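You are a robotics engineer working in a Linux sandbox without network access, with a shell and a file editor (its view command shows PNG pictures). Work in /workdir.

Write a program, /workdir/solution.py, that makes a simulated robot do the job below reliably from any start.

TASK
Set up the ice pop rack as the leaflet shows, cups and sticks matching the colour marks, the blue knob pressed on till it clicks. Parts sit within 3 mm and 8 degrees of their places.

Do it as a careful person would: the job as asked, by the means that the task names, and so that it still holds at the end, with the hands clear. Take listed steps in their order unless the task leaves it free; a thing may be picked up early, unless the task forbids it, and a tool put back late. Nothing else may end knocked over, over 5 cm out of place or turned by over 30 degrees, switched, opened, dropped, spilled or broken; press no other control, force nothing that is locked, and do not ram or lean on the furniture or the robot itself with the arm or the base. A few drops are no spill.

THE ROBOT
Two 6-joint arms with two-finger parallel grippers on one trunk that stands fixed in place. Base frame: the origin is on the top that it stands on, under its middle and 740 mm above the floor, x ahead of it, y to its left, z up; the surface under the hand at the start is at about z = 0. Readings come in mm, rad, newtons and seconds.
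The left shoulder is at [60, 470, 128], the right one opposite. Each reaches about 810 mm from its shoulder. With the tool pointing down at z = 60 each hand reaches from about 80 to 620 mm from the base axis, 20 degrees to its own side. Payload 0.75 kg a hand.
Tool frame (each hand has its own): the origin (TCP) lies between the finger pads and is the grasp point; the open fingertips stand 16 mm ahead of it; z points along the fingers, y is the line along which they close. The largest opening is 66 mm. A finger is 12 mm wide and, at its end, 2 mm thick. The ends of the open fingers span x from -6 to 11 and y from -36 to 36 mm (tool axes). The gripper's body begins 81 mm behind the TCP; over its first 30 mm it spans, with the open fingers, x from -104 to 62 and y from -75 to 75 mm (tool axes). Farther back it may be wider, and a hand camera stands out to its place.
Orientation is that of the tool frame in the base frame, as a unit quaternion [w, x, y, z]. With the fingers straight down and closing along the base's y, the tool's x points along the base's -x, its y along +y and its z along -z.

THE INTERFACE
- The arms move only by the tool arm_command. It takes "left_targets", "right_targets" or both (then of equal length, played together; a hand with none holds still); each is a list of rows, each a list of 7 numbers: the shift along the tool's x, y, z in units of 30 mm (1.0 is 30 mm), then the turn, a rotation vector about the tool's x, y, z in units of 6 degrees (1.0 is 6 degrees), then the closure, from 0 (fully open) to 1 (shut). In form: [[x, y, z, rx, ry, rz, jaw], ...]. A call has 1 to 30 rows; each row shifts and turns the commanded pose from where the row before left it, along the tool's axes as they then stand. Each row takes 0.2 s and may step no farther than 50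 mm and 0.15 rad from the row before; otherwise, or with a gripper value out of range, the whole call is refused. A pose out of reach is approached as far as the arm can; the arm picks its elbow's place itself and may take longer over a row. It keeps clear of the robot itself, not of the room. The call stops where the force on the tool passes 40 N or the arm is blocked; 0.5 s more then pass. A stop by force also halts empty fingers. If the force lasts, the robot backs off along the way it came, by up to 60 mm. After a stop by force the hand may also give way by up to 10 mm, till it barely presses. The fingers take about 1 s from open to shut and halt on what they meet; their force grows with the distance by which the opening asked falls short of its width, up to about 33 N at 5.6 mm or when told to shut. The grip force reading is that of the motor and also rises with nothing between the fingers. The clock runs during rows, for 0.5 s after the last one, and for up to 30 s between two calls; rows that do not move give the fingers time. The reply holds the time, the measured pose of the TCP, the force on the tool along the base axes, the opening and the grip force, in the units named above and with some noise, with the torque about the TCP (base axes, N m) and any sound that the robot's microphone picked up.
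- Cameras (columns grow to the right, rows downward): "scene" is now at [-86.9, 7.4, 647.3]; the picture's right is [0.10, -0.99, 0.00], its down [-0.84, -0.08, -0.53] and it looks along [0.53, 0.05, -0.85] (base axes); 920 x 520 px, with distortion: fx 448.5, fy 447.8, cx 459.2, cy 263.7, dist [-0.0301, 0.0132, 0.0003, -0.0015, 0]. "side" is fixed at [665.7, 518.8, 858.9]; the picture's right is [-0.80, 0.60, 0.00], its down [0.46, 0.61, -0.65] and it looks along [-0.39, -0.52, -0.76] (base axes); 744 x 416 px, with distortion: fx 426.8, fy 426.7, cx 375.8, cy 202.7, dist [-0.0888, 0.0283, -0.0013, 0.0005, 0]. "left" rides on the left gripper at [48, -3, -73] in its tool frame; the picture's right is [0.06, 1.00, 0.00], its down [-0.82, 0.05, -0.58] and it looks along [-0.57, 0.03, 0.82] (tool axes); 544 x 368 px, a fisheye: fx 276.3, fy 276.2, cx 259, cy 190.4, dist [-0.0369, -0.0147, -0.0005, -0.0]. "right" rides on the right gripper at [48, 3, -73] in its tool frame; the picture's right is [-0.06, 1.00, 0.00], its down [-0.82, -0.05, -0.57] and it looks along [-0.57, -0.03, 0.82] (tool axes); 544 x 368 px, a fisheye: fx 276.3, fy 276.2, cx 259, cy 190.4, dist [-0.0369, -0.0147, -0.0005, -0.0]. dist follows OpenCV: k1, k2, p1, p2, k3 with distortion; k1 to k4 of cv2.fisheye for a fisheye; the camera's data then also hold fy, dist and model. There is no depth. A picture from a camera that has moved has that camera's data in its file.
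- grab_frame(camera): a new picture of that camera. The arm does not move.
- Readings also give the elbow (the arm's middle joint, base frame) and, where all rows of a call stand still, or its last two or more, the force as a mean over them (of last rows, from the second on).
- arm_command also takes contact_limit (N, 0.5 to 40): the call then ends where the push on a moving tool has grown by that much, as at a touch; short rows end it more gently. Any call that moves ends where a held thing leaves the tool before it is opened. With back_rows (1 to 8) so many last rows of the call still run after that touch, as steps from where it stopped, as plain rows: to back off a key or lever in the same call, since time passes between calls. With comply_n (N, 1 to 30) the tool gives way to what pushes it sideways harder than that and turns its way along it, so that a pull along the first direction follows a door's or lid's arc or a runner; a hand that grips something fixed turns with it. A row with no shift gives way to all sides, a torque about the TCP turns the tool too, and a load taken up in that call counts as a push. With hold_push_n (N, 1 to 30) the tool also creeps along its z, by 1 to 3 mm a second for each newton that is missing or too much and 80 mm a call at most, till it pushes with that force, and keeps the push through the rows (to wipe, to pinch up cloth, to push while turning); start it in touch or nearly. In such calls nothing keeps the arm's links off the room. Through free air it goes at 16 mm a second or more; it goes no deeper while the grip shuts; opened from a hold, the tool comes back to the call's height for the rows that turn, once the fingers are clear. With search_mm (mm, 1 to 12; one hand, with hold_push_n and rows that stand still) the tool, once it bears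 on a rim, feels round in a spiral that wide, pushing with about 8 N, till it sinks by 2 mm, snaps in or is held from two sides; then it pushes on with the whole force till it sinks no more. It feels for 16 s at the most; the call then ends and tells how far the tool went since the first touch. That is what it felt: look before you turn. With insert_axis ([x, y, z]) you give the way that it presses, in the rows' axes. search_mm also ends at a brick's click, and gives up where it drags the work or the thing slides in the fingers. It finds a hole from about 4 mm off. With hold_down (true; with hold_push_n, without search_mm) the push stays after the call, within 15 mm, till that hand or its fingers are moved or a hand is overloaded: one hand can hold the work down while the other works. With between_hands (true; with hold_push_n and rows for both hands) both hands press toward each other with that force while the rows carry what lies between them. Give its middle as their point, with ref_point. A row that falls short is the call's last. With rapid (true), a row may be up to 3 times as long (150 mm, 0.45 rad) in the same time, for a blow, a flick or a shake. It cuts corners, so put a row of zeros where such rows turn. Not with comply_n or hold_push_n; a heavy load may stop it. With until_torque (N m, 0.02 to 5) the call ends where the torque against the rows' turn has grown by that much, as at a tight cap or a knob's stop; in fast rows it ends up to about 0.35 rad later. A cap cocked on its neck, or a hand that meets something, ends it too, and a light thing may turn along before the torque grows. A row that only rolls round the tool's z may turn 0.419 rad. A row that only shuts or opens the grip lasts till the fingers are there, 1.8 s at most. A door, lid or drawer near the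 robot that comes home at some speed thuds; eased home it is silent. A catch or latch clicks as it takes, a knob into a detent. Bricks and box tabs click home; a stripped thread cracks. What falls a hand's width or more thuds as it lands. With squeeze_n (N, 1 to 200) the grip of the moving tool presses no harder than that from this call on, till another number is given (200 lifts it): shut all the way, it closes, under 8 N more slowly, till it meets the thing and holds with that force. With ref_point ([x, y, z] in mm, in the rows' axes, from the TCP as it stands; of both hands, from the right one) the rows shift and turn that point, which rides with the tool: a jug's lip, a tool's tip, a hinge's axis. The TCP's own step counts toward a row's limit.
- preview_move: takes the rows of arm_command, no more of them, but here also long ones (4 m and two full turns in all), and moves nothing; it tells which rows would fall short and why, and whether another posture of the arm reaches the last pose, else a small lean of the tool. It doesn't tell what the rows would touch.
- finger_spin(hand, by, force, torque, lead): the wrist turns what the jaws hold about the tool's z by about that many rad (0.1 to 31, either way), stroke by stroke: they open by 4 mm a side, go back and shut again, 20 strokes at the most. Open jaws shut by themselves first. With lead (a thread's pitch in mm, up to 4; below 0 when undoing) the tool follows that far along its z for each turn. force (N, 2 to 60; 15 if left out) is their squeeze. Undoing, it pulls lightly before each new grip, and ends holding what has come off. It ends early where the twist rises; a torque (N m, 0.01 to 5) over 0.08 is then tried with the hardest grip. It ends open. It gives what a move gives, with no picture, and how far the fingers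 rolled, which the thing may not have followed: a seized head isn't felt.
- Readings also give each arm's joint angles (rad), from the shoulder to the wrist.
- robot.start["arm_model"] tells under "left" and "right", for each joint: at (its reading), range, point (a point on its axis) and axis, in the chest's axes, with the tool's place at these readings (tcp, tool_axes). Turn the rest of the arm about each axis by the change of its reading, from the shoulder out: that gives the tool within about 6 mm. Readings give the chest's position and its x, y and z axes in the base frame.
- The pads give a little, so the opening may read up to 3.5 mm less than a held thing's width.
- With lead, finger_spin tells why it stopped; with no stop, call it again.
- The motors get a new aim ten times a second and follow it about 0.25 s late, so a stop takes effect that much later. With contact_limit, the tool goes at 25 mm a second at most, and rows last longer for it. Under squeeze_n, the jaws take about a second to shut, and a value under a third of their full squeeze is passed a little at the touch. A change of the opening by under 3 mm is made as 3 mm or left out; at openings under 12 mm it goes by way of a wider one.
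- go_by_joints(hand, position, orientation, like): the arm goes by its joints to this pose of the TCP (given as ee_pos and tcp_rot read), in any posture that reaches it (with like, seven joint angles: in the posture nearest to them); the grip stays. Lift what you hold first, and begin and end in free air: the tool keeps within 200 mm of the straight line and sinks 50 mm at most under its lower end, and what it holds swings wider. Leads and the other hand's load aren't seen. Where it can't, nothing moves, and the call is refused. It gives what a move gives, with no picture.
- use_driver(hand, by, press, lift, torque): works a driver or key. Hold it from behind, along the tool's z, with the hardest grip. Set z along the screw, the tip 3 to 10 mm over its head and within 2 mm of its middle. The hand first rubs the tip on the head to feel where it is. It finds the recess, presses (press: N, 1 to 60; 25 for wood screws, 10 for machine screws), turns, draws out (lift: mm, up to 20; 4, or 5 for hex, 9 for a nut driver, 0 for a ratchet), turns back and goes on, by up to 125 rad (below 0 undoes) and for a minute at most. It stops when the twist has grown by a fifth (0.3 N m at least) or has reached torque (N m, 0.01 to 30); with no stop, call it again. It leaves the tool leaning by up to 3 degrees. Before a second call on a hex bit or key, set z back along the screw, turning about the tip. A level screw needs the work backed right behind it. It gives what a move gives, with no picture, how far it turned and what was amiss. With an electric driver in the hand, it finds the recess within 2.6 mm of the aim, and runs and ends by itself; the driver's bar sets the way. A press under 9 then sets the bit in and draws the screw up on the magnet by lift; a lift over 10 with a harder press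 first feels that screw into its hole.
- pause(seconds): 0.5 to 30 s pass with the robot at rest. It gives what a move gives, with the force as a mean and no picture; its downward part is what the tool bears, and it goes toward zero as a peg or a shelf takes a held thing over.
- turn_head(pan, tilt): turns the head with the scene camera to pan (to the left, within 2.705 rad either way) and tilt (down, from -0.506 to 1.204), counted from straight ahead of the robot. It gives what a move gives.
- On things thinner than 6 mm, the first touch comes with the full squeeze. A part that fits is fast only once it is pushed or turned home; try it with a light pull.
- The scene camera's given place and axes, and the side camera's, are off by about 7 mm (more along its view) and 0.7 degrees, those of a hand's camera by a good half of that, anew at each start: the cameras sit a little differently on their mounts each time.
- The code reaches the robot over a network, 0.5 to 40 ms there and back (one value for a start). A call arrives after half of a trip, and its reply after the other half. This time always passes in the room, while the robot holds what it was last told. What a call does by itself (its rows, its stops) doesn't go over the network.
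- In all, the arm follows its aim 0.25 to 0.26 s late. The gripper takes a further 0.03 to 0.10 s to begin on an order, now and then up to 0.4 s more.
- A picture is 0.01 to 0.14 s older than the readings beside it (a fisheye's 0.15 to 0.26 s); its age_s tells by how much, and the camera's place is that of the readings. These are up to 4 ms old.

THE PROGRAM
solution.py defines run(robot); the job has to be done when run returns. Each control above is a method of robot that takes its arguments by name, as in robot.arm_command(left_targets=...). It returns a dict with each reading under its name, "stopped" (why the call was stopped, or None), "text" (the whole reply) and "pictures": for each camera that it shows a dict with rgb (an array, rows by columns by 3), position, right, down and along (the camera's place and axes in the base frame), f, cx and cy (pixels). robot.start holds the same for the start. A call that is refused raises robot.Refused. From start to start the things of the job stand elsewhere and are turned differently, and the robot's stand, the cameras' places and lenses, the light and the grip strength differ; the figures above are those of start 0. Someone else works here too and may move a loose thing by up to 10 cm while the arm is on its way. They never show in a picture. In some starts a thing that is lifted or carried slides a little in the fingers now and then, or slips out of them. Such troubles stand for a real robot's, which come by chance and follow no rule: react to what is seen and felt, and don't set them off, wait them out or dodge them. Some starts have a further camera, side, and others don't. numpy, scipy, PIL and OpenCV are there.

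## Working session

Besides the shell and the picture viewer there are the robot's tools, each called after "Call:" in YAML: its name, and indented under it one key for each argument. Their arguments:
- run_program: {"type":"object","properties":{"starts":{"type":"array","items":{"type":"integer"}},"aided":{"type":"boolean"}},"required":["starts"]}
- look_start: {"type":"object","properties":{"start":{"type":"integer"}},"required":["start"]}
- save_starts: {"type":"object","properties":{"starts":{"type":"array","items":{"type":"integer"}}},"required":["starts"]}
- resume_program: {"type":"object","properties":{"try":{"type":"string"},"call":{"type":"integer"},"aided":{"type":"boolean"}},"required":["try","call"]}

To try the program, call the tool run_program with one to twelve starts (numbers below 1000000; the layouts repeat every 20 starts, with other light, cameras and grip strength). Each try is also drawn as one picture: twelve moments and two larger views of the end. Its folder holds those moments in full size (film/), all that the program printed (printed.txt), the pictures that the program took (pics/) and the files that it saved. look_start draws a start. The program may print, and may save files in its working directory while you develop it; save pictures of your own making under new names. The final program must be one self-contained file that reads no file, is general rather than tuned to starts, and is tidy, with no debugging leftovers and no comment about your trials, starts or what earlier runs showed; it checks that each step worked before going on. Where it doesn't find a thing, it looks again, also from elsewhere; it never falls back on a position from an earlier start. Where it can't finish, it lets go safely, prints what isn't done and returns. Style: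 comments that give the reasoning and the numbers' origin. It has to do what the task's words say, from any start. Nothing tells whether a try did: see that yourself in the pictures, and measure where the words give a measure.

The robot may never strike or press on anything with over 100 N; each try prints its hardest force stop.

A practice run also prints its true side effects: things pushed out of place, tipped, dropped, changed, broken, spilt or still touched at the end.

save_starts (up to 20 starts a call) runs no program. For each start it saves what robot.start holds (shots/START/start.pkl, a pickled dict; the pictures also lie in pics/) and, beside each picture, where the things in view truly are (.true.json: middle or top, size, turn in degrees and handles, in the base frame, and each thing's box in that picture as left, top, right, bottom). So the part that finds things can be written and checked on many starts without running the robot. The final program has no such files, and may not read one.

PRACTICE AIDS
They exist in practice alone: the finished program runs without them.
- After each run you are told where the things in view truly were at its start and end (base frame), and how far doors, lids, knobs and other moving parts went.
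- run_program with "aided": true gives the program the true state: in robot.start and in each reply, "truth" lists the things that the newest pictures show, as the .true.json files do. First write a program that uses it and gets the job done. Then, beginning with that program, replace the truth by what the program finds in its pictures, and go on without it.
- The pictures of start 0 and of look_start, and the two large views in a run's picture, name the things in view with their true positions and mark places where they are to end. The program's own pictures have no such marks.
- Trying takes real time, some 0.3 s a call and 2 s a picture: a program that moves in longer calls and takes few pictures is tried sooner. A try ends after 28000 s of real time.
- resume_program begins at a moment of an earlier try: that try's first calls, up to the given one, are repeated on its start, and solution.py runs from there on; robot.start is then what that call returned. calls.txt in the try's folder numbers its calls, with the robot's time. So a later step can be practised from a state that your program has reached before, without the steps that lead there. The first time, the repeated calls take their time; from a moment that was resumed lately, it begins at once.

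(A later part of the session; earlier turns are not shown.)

```bash
cd /workdir; cat src/60* src/70*
```

```text
# ---------------------------------------------------------------- moving a soft arm

STIFFNESS = np.array([60, 200, 500, 40, 150, 10])   # of the joints in N m a radian, from pushes at several reaches


class Slipped(Exception):
    """The part has left the fingers."""


def jacobian(hand, q, point):
    """Shift of a point of the tool and turn of the tool, in the base axes, for a radian at each joint."""
    T = tool_at(hand, q)
    return np.column_stack([miss(T, tool_at(hand, q + d), point) / 1e-5 for d in 1e-5 * np.eye(6)])


def miss(T, goal, point):
    return np.r_[apply(goal, point) - apply(T, point), Rotation.from_matrix(goal[:3, :3] @ T[:3, :3].T).as_rotvec()]


class Lag:
    """How far each joint's aim has to lead the joint, which friction and the arm's weight hold back.

    The lead is weights . (1, load, way, way * |load|), with way = +-1 as the joint turns. It differs from
    start to start, so a Kalman filter learns the weights; it begins with those of test moves, in mrad."""
    WEIGHTS = [(0, 0, 2, 0), (8, -22, 5, 12), (3, -8, 7, 0), (0, 0, 4, 0), (0, 0, 5, 0), (0, 0, 3.5, 0)]
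    SPREADS = [(3, 1, 1, 1), (12, 25, 3, 4), (8, 20, 3, 3), (3, 20, 2, 3), (4, 30, 2, 5), (3, 1, 2, 1)]
    SCATTER = np.array([1.0, 1.5, 2.0, 3.0, 3.0, 3.0]) / 1000   # of where a joint comes to rest

    def __init__(self, hand):
        self.hand = hand
        self.weights = np.array(self.WEIGHTS) / 1000
        self.spread = np.array([np.diag(np.square(s)) for s in np.array(self.SPREADS) / 1000])

    def terms(self, q, way):
        load = -jacobian(self.hand, q, (0, 0, -100))[2] / 500
        return np.c_[np.ones(6), load, way, way * np.abs(load)]

    def lead(self, q, way):
        return (self.weights * self.terms(q, way)).sum(1)

    def learn(self, q, way, lead):
        for j, terms in enumerate(self.terms(q, way)):
            if way[j]:
                self.spread[j] += np.diag([0.7, 0, 0.4, 0]) ** 2 * self.SCATTER[j] ** 2
                gain = self.spread[j] @ terms / (terms @ self.spread[j] @ terms + self.SCATTER[j] ** 2)
                self.weights[j] += gain * (lead[j] - self.weights[j] @ terms)
                self.spread[j] -= np.outer(gain, terms @ self.spread[j])


class Arm:
    """One arm. `angles` are as read, `q` and `tool` as they truly are, and `aim` is what the motors were told."""

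    def __init__(self, robot, hand):
        self.robot, self.hand = robot, hand
        self.offsets, self.mount, self.lag = np.zeros(6), camera_mount(hand), Lag(hand)
        self.jaw = 0.0
        self.load = self.grip = None   # the thing in the fingers, and its pose in the tool's frame
        self.width = 0.0               # the opening with which it was taken
        self.drift = np.zeros(3)       # how far off its place this hand's camera has lately seen the rack
        self.clicked = False
        self.read(robot.start)
        self.aim, self.adrift = self.angles, True

    def read(self, reply):
        self.reply = reply
        self.angles, self.opening = joints_read(self.hand, reply), reply[self.hand + "_width"]
        self.lift = reply[self.hand + "_contact_force"][2]
        self.clicked |= any(word in str(reply.get("heard")) for word in ("snap", "click"))

    @property
    def q(self):
        return self.angles + self.offsets

    @property
    def tool(self):
        return tool_at(self.hand, self.q)

    def bodies(self, q=None, opening=None):
        q = self.q if q is None else q
        own = arm_bodies(self.hand, q, self.opening if opening is None else opening)
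        return own + ([(self.load.kind.hull, own[0][1] @ self.grip)] if self.load else [])

    def send(self, aims, **options):
        """Give the motors these aims, a row for each, or more where one would be too long.
        Gives whether the rows ran to their end."""
        chain = [self.aim]
        for aim in aims:
            far, turn = gap(tool_at(self.hand, chain[-1]), tool_at(self.hand, aim))
            chain += list(np.linspace(chain[-1], aim, 2 + int(max(far / 45, turn / 0.135)))[1:])
        poses = [tool_at(self.hand, aim) for aim in chain]
        rows = [[*(as_nudge(inv(a) @ b) / np.repeat([30, 6 * DEG], 3)).tolist(), self.jaw] for a, b in zip(poses, poses[1:])]
        for first in range(0, len(rows), 30):
            self.read(self.robot.arm_command(**{self.hand + "_targets": rows[first:first + 30]}, **options))
            stopped = self.reply["stopped"]
            self.aim = chain[min(first + 30, len(rows))]
            if stopped:
                note("stop", stopped)  #D
                self.aim, self.adrift = self.angles, True
            if self.load and self.opening < self.width - 6:
                raise Slipped
            if stopped:
                return False
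        return True

    def anchor(self):
        """Rows are steps from the last aim, which a stop leaves unsure; this gives the arm an outright one."""
        if self.adrift:
            T = tool_at(self.hand, self.aim)
            turn = np.roll(Rotation.from_matrix(T[:3, :3]).as_quat(), 1)
            with contextlib.suppress(self.robot.Refused):
                self.read(self.robot.go_by_joints(hand=self.hand, position=T[:3, 3].tolist(), orientation=turn.tolist(),
                                                  like=list(self.reply[self.hand + "_joint angles"])))
                self.adrift = False

    def aim_for(self, q, way, held):
        """The aim that takes each joint to q going that way. One with no way keeps its aim, and its friction holds it."""
        return np.where(way != 0, q - self.offsets + self.lag.lead(q, way), held)

    def follow(self, path):
        """Take the joints through a list of true angles."""
        self.anchor()
        path = np.vstack([self.q, path])
        ways = np.sign(np.diff(path, axis=0)) * (np.abs(path - path[0]).max(0) > Lag.SCATTER / 3)
        aims = [self.aim]
        for q, way in zip(path, [ways[0], *ways]):
            aims.append(self.aim_for(q, way, aims[-1]))
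        done = self.send(aims[1:] + aims[-1:])
        if done:
            self.lag.learn(self.q, ways[-1], self.aim - self.angles)
        return done

    def glide(self, T, stride=15.0):
        """Move the tool straight to T, by `stride` mm a row."""
        far, turn = gap(self.tool, T)
        shares = np.linspace(0, 1, 2 + int(max(far / stride, turn / 0.06)))[1:]
        path = [joints_for(self.hand, between(self.tool, T, s)) for s in shares]
        return min(map(leeway, path)) > -0.04 and self.follow(path)

    def feel(self, T, stride, push=7.0):
        """Move the tool straight down to T, `stride` mm a call, till something holds it back. Gives whether it got there.
        The robot's own stop at a touch is of no use here: each joint that turns round changes the force read by
        up to 25 N. Only its upward part stays steady on the way down."""
        self.anchor()
        start, q, along, calm = self.tool, self.q, 0.0, np.inf
        far, way = gap(start, T)[0], unit(T[:3, 3] - start[:3, 3])
        while (got := (self.tool[:3, 3] - start[:3, 3]) @ way) < far - 0.5:
            if along:
                calm = min(calm, max(self.lift, 4))
            note("feel", along, got, far, self.reply[self.hand + "_contact_force"])  #D
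            if along > got + 9 or along and self.lift > calm + push:
                return False
            along += np.clip(far - got, 1, stride)
            goal = joints_for(self.hand, shifted(between(start, T, min(along / far, 1)), max(along - far, 0) * way))
            ways = np.sign(goal - q) * (np.abs(goal - q) > Lag.SCATTER / 5)
            if not self.send([self.aim_for(q + share * (goal - q), ways, self.aim) for share in (0.5, 1)]):
                return False
            q = np.where(ways != 0, goal, q)
        return True

    def trim(self, T, point, tolerance, tries=4):
        """Bring a point of the tool and the tool's turn to T, within tolerances along and about the base axes.
        Each joint that moves adds its own scatter, so only those move that are worth it."""
        for _ in range(tries):
            error = miss(self.tool, T, point) / tolerance
            if np.abs(error).max() < 1:
                return True
            J = jacobian(self.hand, self.q, point) / np.array(tolerance)[:, None]
            options = []
            for used in itertools.product((0, 1), repeat=6):
                step = np.linalg.lstsq(J * used, error, rcond=None)[0] * used
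                options.append((norm(J @ step - error) ** 2 + norm(J * used * Lag.SCATTER) ** 2 / 2, step))
            step = min(options, key=lambda o: o[0])[1]
            if not step.any() or leeway(self.q + step) < -0.04 or not self.follow([self.q + step]):
                break
        return np.abs(miss(self.tool, T, point) / tolerance).max() < 1

    def press(self, limit):
        """Push straight down till something clicks or the force read passes `limit`, and ease off again.
        Each joint is a spring of its own, so an aim that is merely lower would push outward nearly as hard as down.
        Instead each joint's aim is moved by what its share of the load bends it."""
        aim, bend = self.aim, -jacobian(self.hand, self.q, PAD)[2] / 1000 / STIFFNESS
        for force in range(8, 70, 4):
            if self.clicked or self.lift > limit:
                break
            if not self.send([aim + force * bend]):
                return
            note("press", force, self.tool[:3, 3], self.reply[self.hand + "_contact_force"], self.reply[self.hand + "_torque"], (self.aim - self.angles) * 1000)  #D
        self.send([aim])

    def set_jaws(self, opening):
        self.jaw = float(1 - min(opening, WIDEST) / WIDEST)
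        self.send([self.aim])


# ---------------------------------------------------------------- choosing grasps and ways

# `tool` is the tool's pose in the part's frame. `lean` turns it about the line along which the fingers close,
# from straight above the part; where it is positive the hand camera is underneath.
Grasp = collections.namedtuple("Grasp", "tool width opening lean cost")


def grasps(kind, holds):
    """Each hold is (closing axis, width, z of the faces' middle, how far the tips pass that, cost)."""
    found = []
    for (axis, width, z, depth, cost), lean in itertools.product(holds, range(-170, 181, 10)):
        closing = np.eye(3)[axis]
        R = np.column_stack([np.cross(closing, -UP), closing, -UP]) @ rot_y(-lean * DEG)
        tool = pose(z * UP + depth * R[:, 2] - R @ PAD, R)
        if clearance([(PALM, tool)], [(kind.hull, np.eye(4))]) > 0:
            found.append(Grasp(tool, width, min(width + 14, WIDEST), lean * DEG, cost))
    return found


# The tips stop short of a flange's or a handle's lower edge, since that comes to lie on the rack.
GRASPS = {CUP: grasps(CUP, [(0, 52, -5.5, 3, 0), (1, 32, -5.5, 3, 0.8), (0, 39, -52, 2, 2), (1, 19, -52, 2, 2)]),
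          STICK: grasps(STICK, [(0, 24, -14, 6, 0), (1, 12, -12, 4, 1.5), (0, 24, -14, 0, 1)]),
          KNOB: grasps(KNOB, [(0, 26, -5.7, 3.5, 0), (0, 17, -19, 2, 2)]),
          GUIDE: grasps(GUIDE, [(0, 56, -4, 2.5, 0)])}
STANDOFF = 55.0   # from here the hand camera sees a part whole, between the open fingers
PARKED = np.array([0.0, -0.57, 2.09, 0.0, 1.62, 0.0])   # folded over its foot, out of the scene camera's way

# One carry: the poses of the tool as it takes the part, and of the part as it is let go.
Carry = collections.namedtuple("Carry", "arm grasp tool place end cost")


def backed_off(tool, by):
    return tool @ pose((0, 0, -by))


def awkwardness(hand, tool, rise):
    """What it costs to work at a pose, coming along the fingers or from `rise` above; infinite out of reach.
    Near a straight elbow half a mm takes 20 mrad at the joints, and the arm gets jerky."""
    lean = np.arccos(np.clip(-tool[2, 2], -1, 1))
    if lean > 65 * DEG or abs(tool[2, 1]) > 0.6:
        return np.inf
    q = joints_for(hand, tool)
    room, elbow = leeway(q), q[2]
    for other in (backed_off(tool, STANDOFF), shifted(tool, rise * UP)):
        there = joints_for(hand, other)
        room, elbow = min(room, leeway(there)), min(elbow, there[2])
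        if room < 0.06 or np.abs(there - q).max() > 1.2:
            return np.inf
    return ((lean / (40 * DEG)) ** 4 + 2 * max(0.3 - room, 0) + 12 * max(0.9 - elbow, 0) ** 2
            + 0.1 * abs(q[5]) + 0.2 * abs(q[3]))


def lowest(bodies):
    return min(apply(T, shape.corners)[:, 2].min() for shape, T in bodies)


class Place:
    """A pose in which a part stands or could be put down, and what each grasp costs there."""

    def __init__(self, world, thing, T, holder=None, penalty=0.0):
        self.world, self.kind, self.T, self.holder, self.penalty = world, thing.kind, T, holder, penalty
        self.others = world.bodies([thing]) + [(STAND, np.eye(4))]
        # `rise` takes the part's foot 12 mm over all that lies beside it.
        foot = apply(T, thing.kind.hull.probes)
        near = [apply(B, b.probes) for b, B in world.bodies([thing, world.leaflet])]
        near = np.vstack(near)
        near = near[(near[:, :2] > foot[:, :2].min(0) - 8).all(1) & (near[:, :2] < foot[:, :2].max(0) + 8).all(1)]
        self.rise = max(near[:, 2].max(initial=0) + 12 - foot[:, 2].min(), 30)
        self.reached, self.cleared = {}, {}

    def reachable(self, arm):
        """{index of a grasp: [(cost, the part's pose)]} by reach and lean alone."""
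        if arm not in self.reached:
            self.reached[arm] = found = {}
            for (i, grasp), T in itertools.product(enumerate(GRASPS[self.kind]), self.kind.alike(self.T)):
                tool = T @ grasp.tool
                cost = awkwardness(arm.hand, tool, self.rise)
                if cost < np.inf and self.world.is_indoors(tool):
                    if self.holder and self.kind is STICK:
                        # The handle hides the blade's tip from a camera above it.
                        cost += np.interp(grasp.lean / DEG, (-20, -10, 10, 35, 45), (6, 2, 0, 0, 4))
                    found.setdefault(i, []).append((cost + self.world.bad_luck(tool), T))
        return self.reached[arm]

    def cost(self, arm, i):
        """(cost, the part's pose) of grasp i with clearances counted in; the cost is infinite where it collides."""
        if (arm, i) not in self.cleared:
            grasp, best = GRASPS[self.kind][i], (np.inf, None)
            for cost, T in sorted(self.reachable(arm).get(i, ()), key=lambda c: c[0]):
                if cost < best[0]:
                    room = room_for(arm, T @ grasp.tool, grasp.opening, self.others)
                    best = min(best, (cost + 0.25 * max(7 - room, 0) if room > 0.5 else np.inf, T), key=lambda c: c[0])
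            self.cleared[arm, i] = best
        return self.cleared[arm, i]


def room_for(arm, tool, opening, others):
    """The least clearance of the open hand at a pose and on its way there."""
    room = 7.0
    for back in (0, 20, STANDOFF):
        bodies = arm_bodies(arm.hand, joints_for(arm.hand, backed_off(tool, back)), opening)[:3]
        room = min(room, 3 * lowest(bodies), clearance(bodies, others, 7))
        if room < 0:
            break
    return room


def best_carry(arms, start, end):
    """The cheapest way to take a part from one place to another in one grip, or None."""
    if not arms:
        return None
    options = []
    for arm in arms:
        here, there = start.reachable(arm), end.reachable(arm)
        options += [(GRASPS[start.kind][i].cost + min(c for c, _ in here[i]) + min(c for c, _ in there[i]), arm, i)
                    for i in here if i in there]
    best = None
    for bound, arm, i in sorted(options, key=lambda o: o[0]):
        if best and bound >= best.cost:
            break
        grasp, (take, T) = GRASPS[start.kind][i], start.cost(arm, i)
        if take < np.inf:
            put, at = end.cost(arm, i)
            if put < np.inf and (not best or grasp.cost + take + put < best.cost):
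                best = Carry(arm, grasp, T @ grasp.tool, end, at, grasp.cost + take + put)
    return best


def free_spots(world, thing, count=5):
    """Places on the table that are well clear of everything, both arms' reach counting for most."""
    grid = np.array(list(itertools.product(range(90, 520, 20), range(-400, 401, 20), [40.0])))
    room = np.minimum(world.inside_table(grid) - 60, STAND.distance(grid) - 30)
    for shape, T in world.bodies([thing]):
        corners = apply(T, shape.corners)[:, :2]
        edges = ConvexHull(corners).equations
        room = np.minimum(room, (grid[:, :2] @ edges[:, :2].T + edges[:, 2]).max(1))
    reach = np.max([norm(grid - shoulder(hand), axis=1) for hand in SIDES], 0)
    score = np.where(room > thing.kind.hull.half[:2].max() + 22, np.minimum(room, 90) - 0.5 * np.maximum(reach - 540, 0), -np.inf)
    spots = []
    while len(spots) < count and score.max() > -np.inf:
        spots.append(grid[score.argmax(), :2])
        score[norm(grid[:, :2] - spots[-1], axis=1) < 70] = -np.inf
    return spots


def stopovers(world, thing, lying):
    """Places where a part can be put down to be taken anew: standing ones, or lying ones too."""
    kind, places = thing.kind, []
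    if kind is STICK:
        # A stick stands only in a slot, and one in a slot of its own colour would be a step out of turn.
        for holder, T in world.sockets(STICK, [thing]):
            y = apply(inv(world.rack.T), T[:3, 3])[1]
            if holder is not world.guide or world.marks[np.abs(np.array(SLOTS) - y).argmin()] != thing.colour:
                places.append(Place(world, thing, T, holder, 1.5))
    for R, rarity in kind.lies if lying else kind.lies[:1]:
        upright = R[2, 2] > 0.999
        if upright or lying and abs(R[2, 2]) < 0.35:
            span = 2 * np.pi / kind.spins if upright else 2 * np.pi
            for xy, yaw in itertools.product(free_spots(world, thing), np.arange(0, span - 0.01, 30 * DEG)):
                places.append(Place(world, thing, kind.resting(rot_z(yaw) @ R, xy), None, 1 + rarity))
    return places


def best_route(world, arms, thing, goal):
    """The carries that take a part to the goal at least cost, by way of up to two stopovers; or None."""
    def total(route):
        return sum(c.cost + c.place.penalty + 2 for c in route)

    start = Place(world, thing, thing.T)
    direct = best_carry(arms, start, goal)
    routes = [[direct]] if direct else []
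    for lying in (False, True):
        if routes and min(map(total, routes)) < (12 if lying else 5.5):
            break
        places = stopovers(world, thing, lying)
        lasts = {p: best_carry(arms, p, goal) for p in places if p.T[2, 2] > 0.999}
        lasts = sorted(((c.cost, p, c) for p, c in lasts.items() if c), key=lambda l: l[0])
        routes += [[first, last] for _, p, last in lasts[:16] if (first := best_carry(arms, start, p))]
        if lying and not routes:
            firsts = sorted((c for p in places if (c := best_carry(arms, start, p))), key=lambda c: c.cost)
            routes += [[first, second, last] for first in firsts[:12] for _, p, last in lasts[:10]
                       if (second := best_carry(arms, first.place, p))]
    return min(routes, key=total, default=None)


def raised(hand, q, by):
    """The angles that lift the tool straight up as far as the arm can, and by the shoulder alone for the rest."""
    tool = tool_at(hand, q)
    for lift in range(by, 0, -20):
        there = joints_for(hand, shifted(tool, lift * UP))
        if leeway(there) > 0 and np.abs(there - q).max() < 1:
            q, by = there, by - lift
            break
    return q - [0, by / max(norm((tool[:3, 3] - shoulder(hand))[:2]), 250), 0, 0, 0, 0]


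def way_between(arm, goal, opening, others):
    """Joint angles, a row apart, that take the arm to the goal clear of everything; or None."""
    def state(q):
        bodies = arm.bodies(q, opening)
        bodies = bodies[:3] + bodies[5:]   # the upper arm never comes near anything
        return bodies[0][1][:3, 3], clearance(bodies, others, 25), lowest(bodies)

    def is_clear(q, margin, height):
        # Near its ends the way may be as tight and as low as they are.
        at, room, low = state(q)
        return (room > min(margin, *(r + 0.006 * margin * norm(at - p) for p, r, _ in ends)) - 3
                and low > min(height, *(z + 0.7 * norm((at - p)[:2]) for p, _, z in ends)) - 8)

    def rows(a, b):
        far, turn = gap(tool_at(arm.hand, a), tool_at(arm.hand, b))
        count = 1 + int(max(far / 32, turn / 0.11, np.abs(b - a).max() / 0.11))
        return list(np.linspace(a, b, count + 1)[1:])

    start = arm.q
    ends = state(start), state(goal)
    folded = np.r_[(start[0] + goal[0]) / 2, PARKED[1:5], (start[5] + goal[5]) / 2]
    vias = [], [folded], [raised(arm.hand, folded, 100)]
    heights = sorted(itertools.product((0, 50, 100, 170), repeat=2), key=sum)
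    # A good way keeps 25 mm off what is known, and 110 mm up, over any part that someone may have moved.
    for (margin, height), via, (up, down) in itertools.product(((25, 110), (12, 40)), vias, heights):
        corners = ([start] + [raised(arm.hand, start, up)] * (up > 0) + via
                   + [raised(arm.hand, goal, down)] * (down > 0) + [goal])
        path = [q for a, b in zip(corners, corners[1:]) for q in rows(a, b)]
        if all(is_clear(q, margin, height) for q in path[2::3] + path[::3] + path[1::3]):
            # The last row is cut up so that the arm eases in.
            before = ([start] + path)[-2]
            return path[:-1] + [before + share * (goal - before) for share in (0.6, 0.9, 1)]
    return None
```

```bash
cd /workdir; cat src/30* src/40*
```

```text
# ---------------------------------------------------------------- pictures

# Colours as log(red / green), log(blue / green), sampled from white-balanced pictures.
# Each runs from nearly grey, where it glints, to deep in the shade.
COLOURS = {"table": [(-0.47, -0.06), (-0.7, -0.05), (-0.36, -0.15)],
           "pale": [(-0.16, -0.04), (-0.06, -0.11)],
           "wood": [(0.05, -0.33), (0.14, -0.45), (0.25, -0.52)],
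           "red": [(0.2, -0.07), (0.45, -0.08), (0.7, -0.3), (0.9, -0.13), (1.6, -0.15)],
           "yellow": [(-0.12, -0.66), (0.03, -0.8), (0.1, -1.3), (0.15, -2.2)],
           "green": [(-0.48, -0.38), (-0.62, -0.48), (-0.9, -0.73), (-1.3, -1.0), (-0.5, -0.9), (-0.6, -1.4)],
           "blue": [(-0.38, 0.26), (-0.5, 0.35), (-0.9, 0.7)]}
POP_COLOURS = ("red", "yellow", "green")


def colour_tables():
    """Each colour's share of a pixel, on a grid of the two logarithms from -2.56 to 2.56 in steps of 0.04."""
    grid = np.stack(np.meshgrid(*2 * [np.arange(-64, 64) * 0.04], indexing="ij"), -1)
    near = np.array([np.exp(-norm(grid[:, :, None] - samples, axis=-1).min(-1) / 0.05) for samples in COLOURS.values()])
    return dict(zip(COLOURS, (near / near.sum(0)).astype(np.float32)))


COLOUR_TABLES = colour_tables()


class View:
    """One picture, its lens, and the pose of its camera (x right, y down, z ahead).
    `covers` lists the robot's own bodies, which may hide things."""

    def __init__(self, picture, covers=()):
        self.picture, self.covers = picture, list(covers)
        self.rgb = np.ascontiguousarray(picture["rgb"])
        self.height, self.width = self.rgb.shape[:2]
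        self.focal = np.array([picture["f"], picture.get("fy", picture["f"])], float)
        self.centre = np.array([picture["cx"], picture["cy"]], float)
        self.dist = np.array(picture.get("dist", np.zeros(5)), float)
        self.fisheye = picture.get("model") == "fisheye"
        axes = np.column_stack([picture[k] for k in ("right", "down", "along")])
        self.T = pose(picture["position"], Rotation.from_matrix(axes).as_matrix())
        self.tone = cv2.GaussianBlur(self.rgb.astype(np.float32), (0, 0), 0.6)
        v, u = np.indices((self.height, self.width))
        # A fisheye's picture is black from 285 pixels off its centre on.
        self.clear = np.hypot(u - self.centre[0], v - self.centre[1]) < (278 if self.fisheye else np.inf)
        # The blue-green table fills much of each picture and serves as the white balance.
        r, g, b = cv2.split(self.tone + 2)
        cast = [1.15, 1, 0.92]
        for _ in range(2):
            red, blue = r / g / cast[0], b / g / cast[2]
            self.table = (red < 0.75) & (red > 0.45) & (blue > 0.85) & (blue < 1.2) & (g > 40)
            if self.table.mean() > 0.03:
                cast = [np.median((r / g)[self.table]) / 0.62, 1, np.median((b / g)[self.table]) / 0.95]
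        balanced = self.tone / np.float32(cast)
        balanced[(np.minimum(r, g) > 235) & (b < 0.8 * g)] = (250, 240, 80)   # yellow that is burnt out
        logs = np.log(balanced + 6)
        self.hue = tuple(np.clip((logs[..., c] - logs[..., 1]) / 0.04 + 64.5, 0, 127).astype(np.uint8) for c in (0, 2))
        self.paints = {}

    def robot(self):
        return grown(self.silhouette(self.covers), 1)

    def ground(self):
        """For every fourth pixel, the point at the table's level that it looks at."""
        pixels = np.stack(np.meshgrid(np.arange(1.5, self.width, 4), np.arange(1.5, self.height, 4)), -1)
        return self.on_level(pixels, 0).reshape(*pixels.shape[:2], 3)

    def paint(self, colour):
        """How much each pixel has of a colour, from 0 to 1."""
        if colour not in self.paints:
            light = np.clip(self.tone.max(2) / 35 - 1.3, 0, 1)   # the robot is grey too, but dark
            share = 1 - light if colour == "dark" else COLOUR_TABLES[colour][self.hue]
            self.paints[colour] = share * self.clear * (light if colour == "pale" else 1)
        return self.paints[colour]

    def lens(self, points):
        """Pixels of points in the camera's frame."""
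        x, y, z = np.moveaxis(points, -1, 0)
        k = self.dist
        if self.fisheye:
            r = np.hypot(x, y) + 1e-9
            a = np.minimum(np.arctan2(r, z), 1.5)
            s = a * a
            scale = a * (1 + s * (k[0] + s * (k[1] + s * (k[2] + s * k[3])))) / r
            flat = [x * scale, y * scale]
        else:
            x, y = x / np.maximum(z, 1e-3), y / np.maximum(z, 1e-3)
            s = np.minimum(x * x + y * y, 4)
            scale = 1 + s * (k[0] + s * (k[1] + s * k[4]))
            flat = [x * scale + 2 * k[2] * x * y + k[3] * (s + 2 * x * x),
                    y * scale + 2 * k[3] * x * y + k[2] * (s + 2 * y * y)]
        return np.stack(flat, -1) * self.focal + self.centre

    def pixels(self, points):
        return self.lens(apply(inv(self.T), points))

    def rays(self, pixels):
        """Unit directions in the base frame."""
        flat = (np.asarray(pixels, float).reshape(-1, 2) - self.centre) / self.focal
        k = self.dist
        if self.fisheye:
            r = a = norm(flat, axis=1) + 1e-9
            for _ in range(8):
                s = a * a
                a = r / (1 + s * (k[0] + s * (k[1] + s * (k[2] + s * k[3]))))
            own = np.c_[flat * (np.sin(a) / r)[:, None], np.cos(a)]
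        else:
            own = unit(np.c_[cv2.undistortPoints(flat[:, None], np.eye(3), k)[:, 0], np.ones(len(flat))])
        return own @ self.T[:3, :3].T

    def on_level(self, pixels, z):
        rays = self.rays(pixels)
        return self.T[:3, 3] + rays * ((z - self.T[2, 3]) / np.minimum(rays[:, 2:], -1e-3))

    def scale(self, point):
        """Pixels to a mm at a point."""
        own = apply(inv(self.T), point)
        return self.focal[0] / max(norm(own) if self.fisheye else own[2], 20)

    def silhouette(self, bodies):
        """A mask of the pixels that a list of (shape, pose) takes up."""
        mask = np.zeros((self.height, self.width), np.uint8)
        for shape, T in bodies:
            for points in shape.piece_probes:
                own = apply(inv(self.T) @ T, points)
                own = own[own[:, 2] > 0.3 * norm(own, axis=1)]
                if len(own) > 2:
                    cv2.fillConvexPoly(mask, cv2.convexHull((self.lens(own) * 4).astype(np.int32)), 1, shift=2)
        return mask

    def shows(self, pixels, margin=2):
        u, v = np.moveaxis(pixels, -1, 0)
        inside = (u > margin) & (v > margin) & (u < self.width - 1 - margin) & (v < self.height - 1 - margin)
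        return inside & self.clear[v.round().astype(int) * inside, u.round().astype(int) * inside]


def grown(mask, pixels):
    return cv2.dilate(mask.astype(np.uint8), np.ones((2 * pixels + 1,) * 2, np.uint8)) > 0


def sample(image, pixels):
    """Bilinear values of an image at an (n, m, 2) array of pixels."""
    pixels = pixels.astype(np.float32)
    return cv2.remap(image, pixels[..., 0], pixels[..., 1], cv2.INTER_LINEAR, borderMode=cv2.BORDER_REPLICATE)


# ---------------------------------------------------------------- fitting shapes to pictures

# A shape as a picture should show it: `seen` and the poses in `covers` are in the camera's frame.
Sight = collections.namedtuple("Sight", "view shape seen covers colour")


def sight(view, shape, T, covers=(), colour=None, camera=None):
    """A sight from poses in the base frame. The covers stay put in the picture if another camera pose is tried."""
    back = inv(view.T)
    return Sight(view, shape, (back if camera is None else inv(camera)) @ T, [(s, back @ C) for s, C in covers], colour)


class Edges:
    """The edge points of a shape that a picture should show, and the picture's edges within `reach` pixels of each."""

    def __init__(self, sight, reach):
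        view, shape, seen, covers, colour = sight
        index, outline = shape.edges_seen_from(inv(seen)[:3, 3])
        there = apply(seen, shape.points[index])
        keep = view.shows(view.lens(there), 4) & (there[:, 2] > 5)
        for other, T in covers:
            if keep.any():
                keep[keep] = ~other.hides(inv(T)[:3, 3], apply(inv(T), there[keep]))
        index, outline, there = index[keep], outline[keep], there[keep]
        self.view, self.points, self.outline = view, shape.points[index], outline
        self.start = view.lens(there)
        run = view.lens(there + shape.steps[index] @ seen[:3, :3].T) - self.start
        outward = view.lens(there + 0.1 * shape.outward[index] @ seen[:3, :3].T) - self.start
        along = unit(run)
        self.normal = along[:, ::-1] * [1, -1]
        self.normal *= np.where((self.normal * outward).sum(1) < 0, -1, 1)[:, None]
        # An edge's error is alike over a dozen pixels, so that many make one measurement.
        self.worth = np.minimum(norm(run, axis=1) / 12, 1)
        steps = np.arange(-reach - 2, reach + 2.1, 0.5)
        self.peak = self.offset = np.zeros((0, len(steps) - 8))
        if not len(index):
            return
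        lines = self.start[:, None] + steps[:, None] * self.normal[:, None]
        profile = sum(sample(view.tone, lines + s * along[:, None]) for s in (-1.5, 0, 1.5)) / 3
        strength = norm(profile[:, 4:-2] - profile[:, 2:-4], axis=2)
        before, here, after = strength[:, :-2], strength[:, 1:-1], strength[:, 2:]
        is_peak = (here >= before) & (here > after) & view.shows(lines[:, 4:-4])
        self.offset = steps[4:-4] + is_peak * 0.25 * (after - before) / np.maximum(2 * here - before - after, 1e-6)
        # Grain and texture give slopes of 1 to 4 grey levels a pixel, the more the brighter it is.
        faint = 2.5 + 0.025 * norm(profile[:, 4:-4], axis=2)
        self.peak = is_peak * here ** 2 / (here ** 2 + faint ** 2)
        if shape is GUIDE_HOLES:
            # Far holes are two pixels wide. That it gets darker into a hole keeps its two rims apart.
            self.peak *= (profile[:, 5:-3] - profile[:, 3:-5]).sum(2) < 0
        elif colour:
            # An outline lies where the colour ends. Colours wash out at grazing angles, so the rest still counts a little.
            share = sample(view.paint(colour), lines)
            inside, outside = share[:, :-8], share[:, 8:]
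            self.peak *= 0.25 + 0.75 * np.where(outline[:, None], inside * (1 - 0.6 * outside), np.maximum(inside, outside))

    def moved(self, seen):
        return ((self.view.lens(apply(seen, self.points)) - self.start) * self.normal).sum(1)

    def choose(self, seen, spread):
        """For each point the likeliest picture edge, and how well it agrees (0 to 1)."""
        miss = self.offset - self.moved(seen)[:, None]
        belief = self.peak * np.exp(-0.5 * (miss / spread) ** 2)
        best = np.arange(len(miss)), belief.argmax(1)
        return self.offset[best], belief[best]

    def share(self, seen):
        return self.choose(seen, 1.0)[1] @ self.worth / (self.worth.sum() + 0.5)


Fit = collections.namedtuple("Fit", "x spread shares")


def fit(sights, spread, reaches=(8, 3), start=None):
    """Adjust numbers x till the edges of sights(x) lie on the pictures' edges. x is held to zero with the
    covariance or standard deviations `spread`. Gives x, its covariance and each sight's share of found edges."""
    spread = np.array(spread, float)
    prior = np.linalg.inv(spread) if spread.ndim == 2 else np.diag(spread ** -2.0)
    x = np.zeros(len(prior)) if start is None else np.array(start, float)
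    for reach in reaches:
        sets = [Edges(s, reach) for s in sights(x)]

        def moved(x):
            return np.concatenate([e.moved(s.seen) for e, s in zip(sets, sights(x))])

        J = np.column_stack([moved(x + d) / 1e-4 for d in 1e-4 * np.eye(len(x))])
        worth = np.concatenate([e.worth for e in sets]) / 0.5 ** 2   # an edge is good to half a pixel
        for blur in np.geomspace(reach / 2, max(reach / 6, 0.8), 5):
            goal, belief = (np.concatenate(c) for c in zip(*[e.choose(s.seen, blur) for e, s in zip(sets, sights(x))]))
            weighted = J.T * worth * belief
            information = weighted @ J + prior
            x += np.linalg.solve(information, weighted @ (goal - moved(x)) - prior @ x)
    return Fit(x, np.linalg.inv(information), [e.share(s.seen) for e, s in zip(sets, sights(x))])


def search_and_fit(sights, spread, draws=2500, tries=4):
    """Like fit, for a start that may be far off: draw x by chance, and fit the draws that meet most edges."""
    spread = np.array(spread, float)
    rng = np.random.default_rng(0)
    xs = rng.multivariate_normal(np.zeros(len(spread)), spread if spread.ndim == 2 else np.diag(spread ** 2), draws)
    xs *= rng.uniform(0.3, 1.3, (draws, 1))
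    score, zero = np.zeros(draws), np.zeros(len(spread))
    nearby = [sights(d) for d in 1e-4 * np.eye(len(spread))]
    for k, s in enumerate(sights(zero)):
        e = Edges(s, 1)
        some = rng.permutation(len(e.points))[:150]
        if len(some):
            there = apply(s.seen, e.points[some])
            J = np.array([apply(other[k].seen, e.points[some]) - there for other in nearby]) / 1e-4
            pixels = s.view.lens(there + np.tensordot(xs, J, 1))
            soft = cv2.GaussianBlur(s.view.tone, (0, 0), 1.5)
            slope = norm(sample(soft, pixels + e.normal[some]) - sample(soft, pixels - e.normal[some]), axis=2)
            met = slope / (slope + 8)
            if s.colour:
                met *= 0.3 + sample(s.view.paint(s.colour), pixels - 3 * e.normal[some])
            score += met @ e.worth[some] * len(e.points) / len(some)
    starts = [zero, *xs[np.argsort(-score)[:tries]]]
    return max((fit(sights, spread, (10, 5, 3), x) for x in starts), key=lambda f: sum(f.shares))


def varied(T, d, about):
    """T shifted by d[:3] and turned by d[3:] round its own point `about`, both in the axes that T is given in."""
    centre = apply(T, about)
    return pose(centre) @ nudge(d) @ pose(-centre) @ T


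# How a shape meets a colour. In pixels: `whole` is its area, `shown` the part that is not hidden, and `gain` the
# colour that it takes in less what it lacks or leaves just outside. `quality` (up to 1) leaves out the blurred border.
Match = collections.namedtuple("Match", "whole shown gain quality")


class Patch:
    """A square of a picture on a grid of up to 81 x 81 rays: where a colour shows, and how far off the known
    things are. Pixels that are not `free` belong to another thing of that colour and tell nothing."""

    def __init__(self, view, colour, free, centre, half, covers):
        self.view, self.eye = view, view.T[:3, 3]
        self.step = max(1.0, half / 40)
        self.size = 2 * int(half / self.step) + 1
        self.corner = centre - self.step * (self.size // 2)
        pixels = self.corner + self.step * np.stack(np.meshgrid(*2 * [np.arange(self.size)]), -1)
        self.counts = view.shows(pixels) & (sample(free.astype(np.float32), pixels) > 0.5)
        self.paint = sample(view.paint(colour), pixels) * self.counts
        self.rays = view.rays(pixels)
        self.depth = np.full((self.size, self.size), np.inf)
        for shape, T in covers:
            self.depth = np.minimum(self.depth, self.depths(shape, T))

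    def depths(self, shape, T):
        to_middle = apply(T, shape.middle) - self.eye
        near = norm(np.cross(self.rays, to_middle), axis=1) < shape.radius
        depths = np.full(len(self.rays), np.inf)
        if near.any():
            depths[near] = shape.ray_entry(apply(inv(T), self.eye), self.rays[near] @ T[:3, :3]).min(1)
        return depths.reshape(self.size, self.size)

    def match(self, shape, T):
        depths = self.depths(shape, T)
        shown = (depths < self.depth + 2) & self.counts
        whole = np.isfinite(depths)
        gain = (2 * self.paint[shown] - 1).sum() - self.paint[grown(shown, 2) & ~whole].sum()
        core = shown & ~grown(~whole | (depths > self.depth + 2), 1)
        rim = grown(shown, 3) & ~grown(whole, 1) & self.counts
        quality = self.paint[core].sum() / (core.sum() + 1) - self.paint[rim].sum() / (rim.sum() + 1)
        return Match(*self.step ** 2 * np.array([whole.sum(), shown.sum(), gain]), quality)

    def slide(self, shape, T, reach):
        """Shift the shape on its level, by up to `reach` pixels, to where its outline takes in most colour.
        Gives the gain in pixels and the pose."""
        middle = apply(T, shape.middle)
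        corners = ((self.view.pixels(apply(T, shape.corners)) - self.corner) / self.step * 4).astype(np.int32)
        outline = np.zeros((self.size, self.size), np.float32)
        for piece in np.split(corners, np.cumsum([len(p) for p in shape.pieces[:-1]])):
            cv2.fillConvexPoly(outline, cv2.convexHull(piece), 1, shift=2)
        value = self.paint - (1 - self.paint) * self.counts * (self.depth > norm(middle - self.eye))
        n = max(1, int(reach / self.step))
        gain = cv2.matchTemplate(np.pad(value.astype(np.float32), n), outline, cv2.TM_CCORR)
        by = np.array(cv2.minMaxLoc(gain)[3]) - n
        there = self.view.on_level(self.view.pixels(middle) + by * self.step, middle[2])[0]
        return gain.max() * self.step ** 2, shifted(T, there - middle)
```

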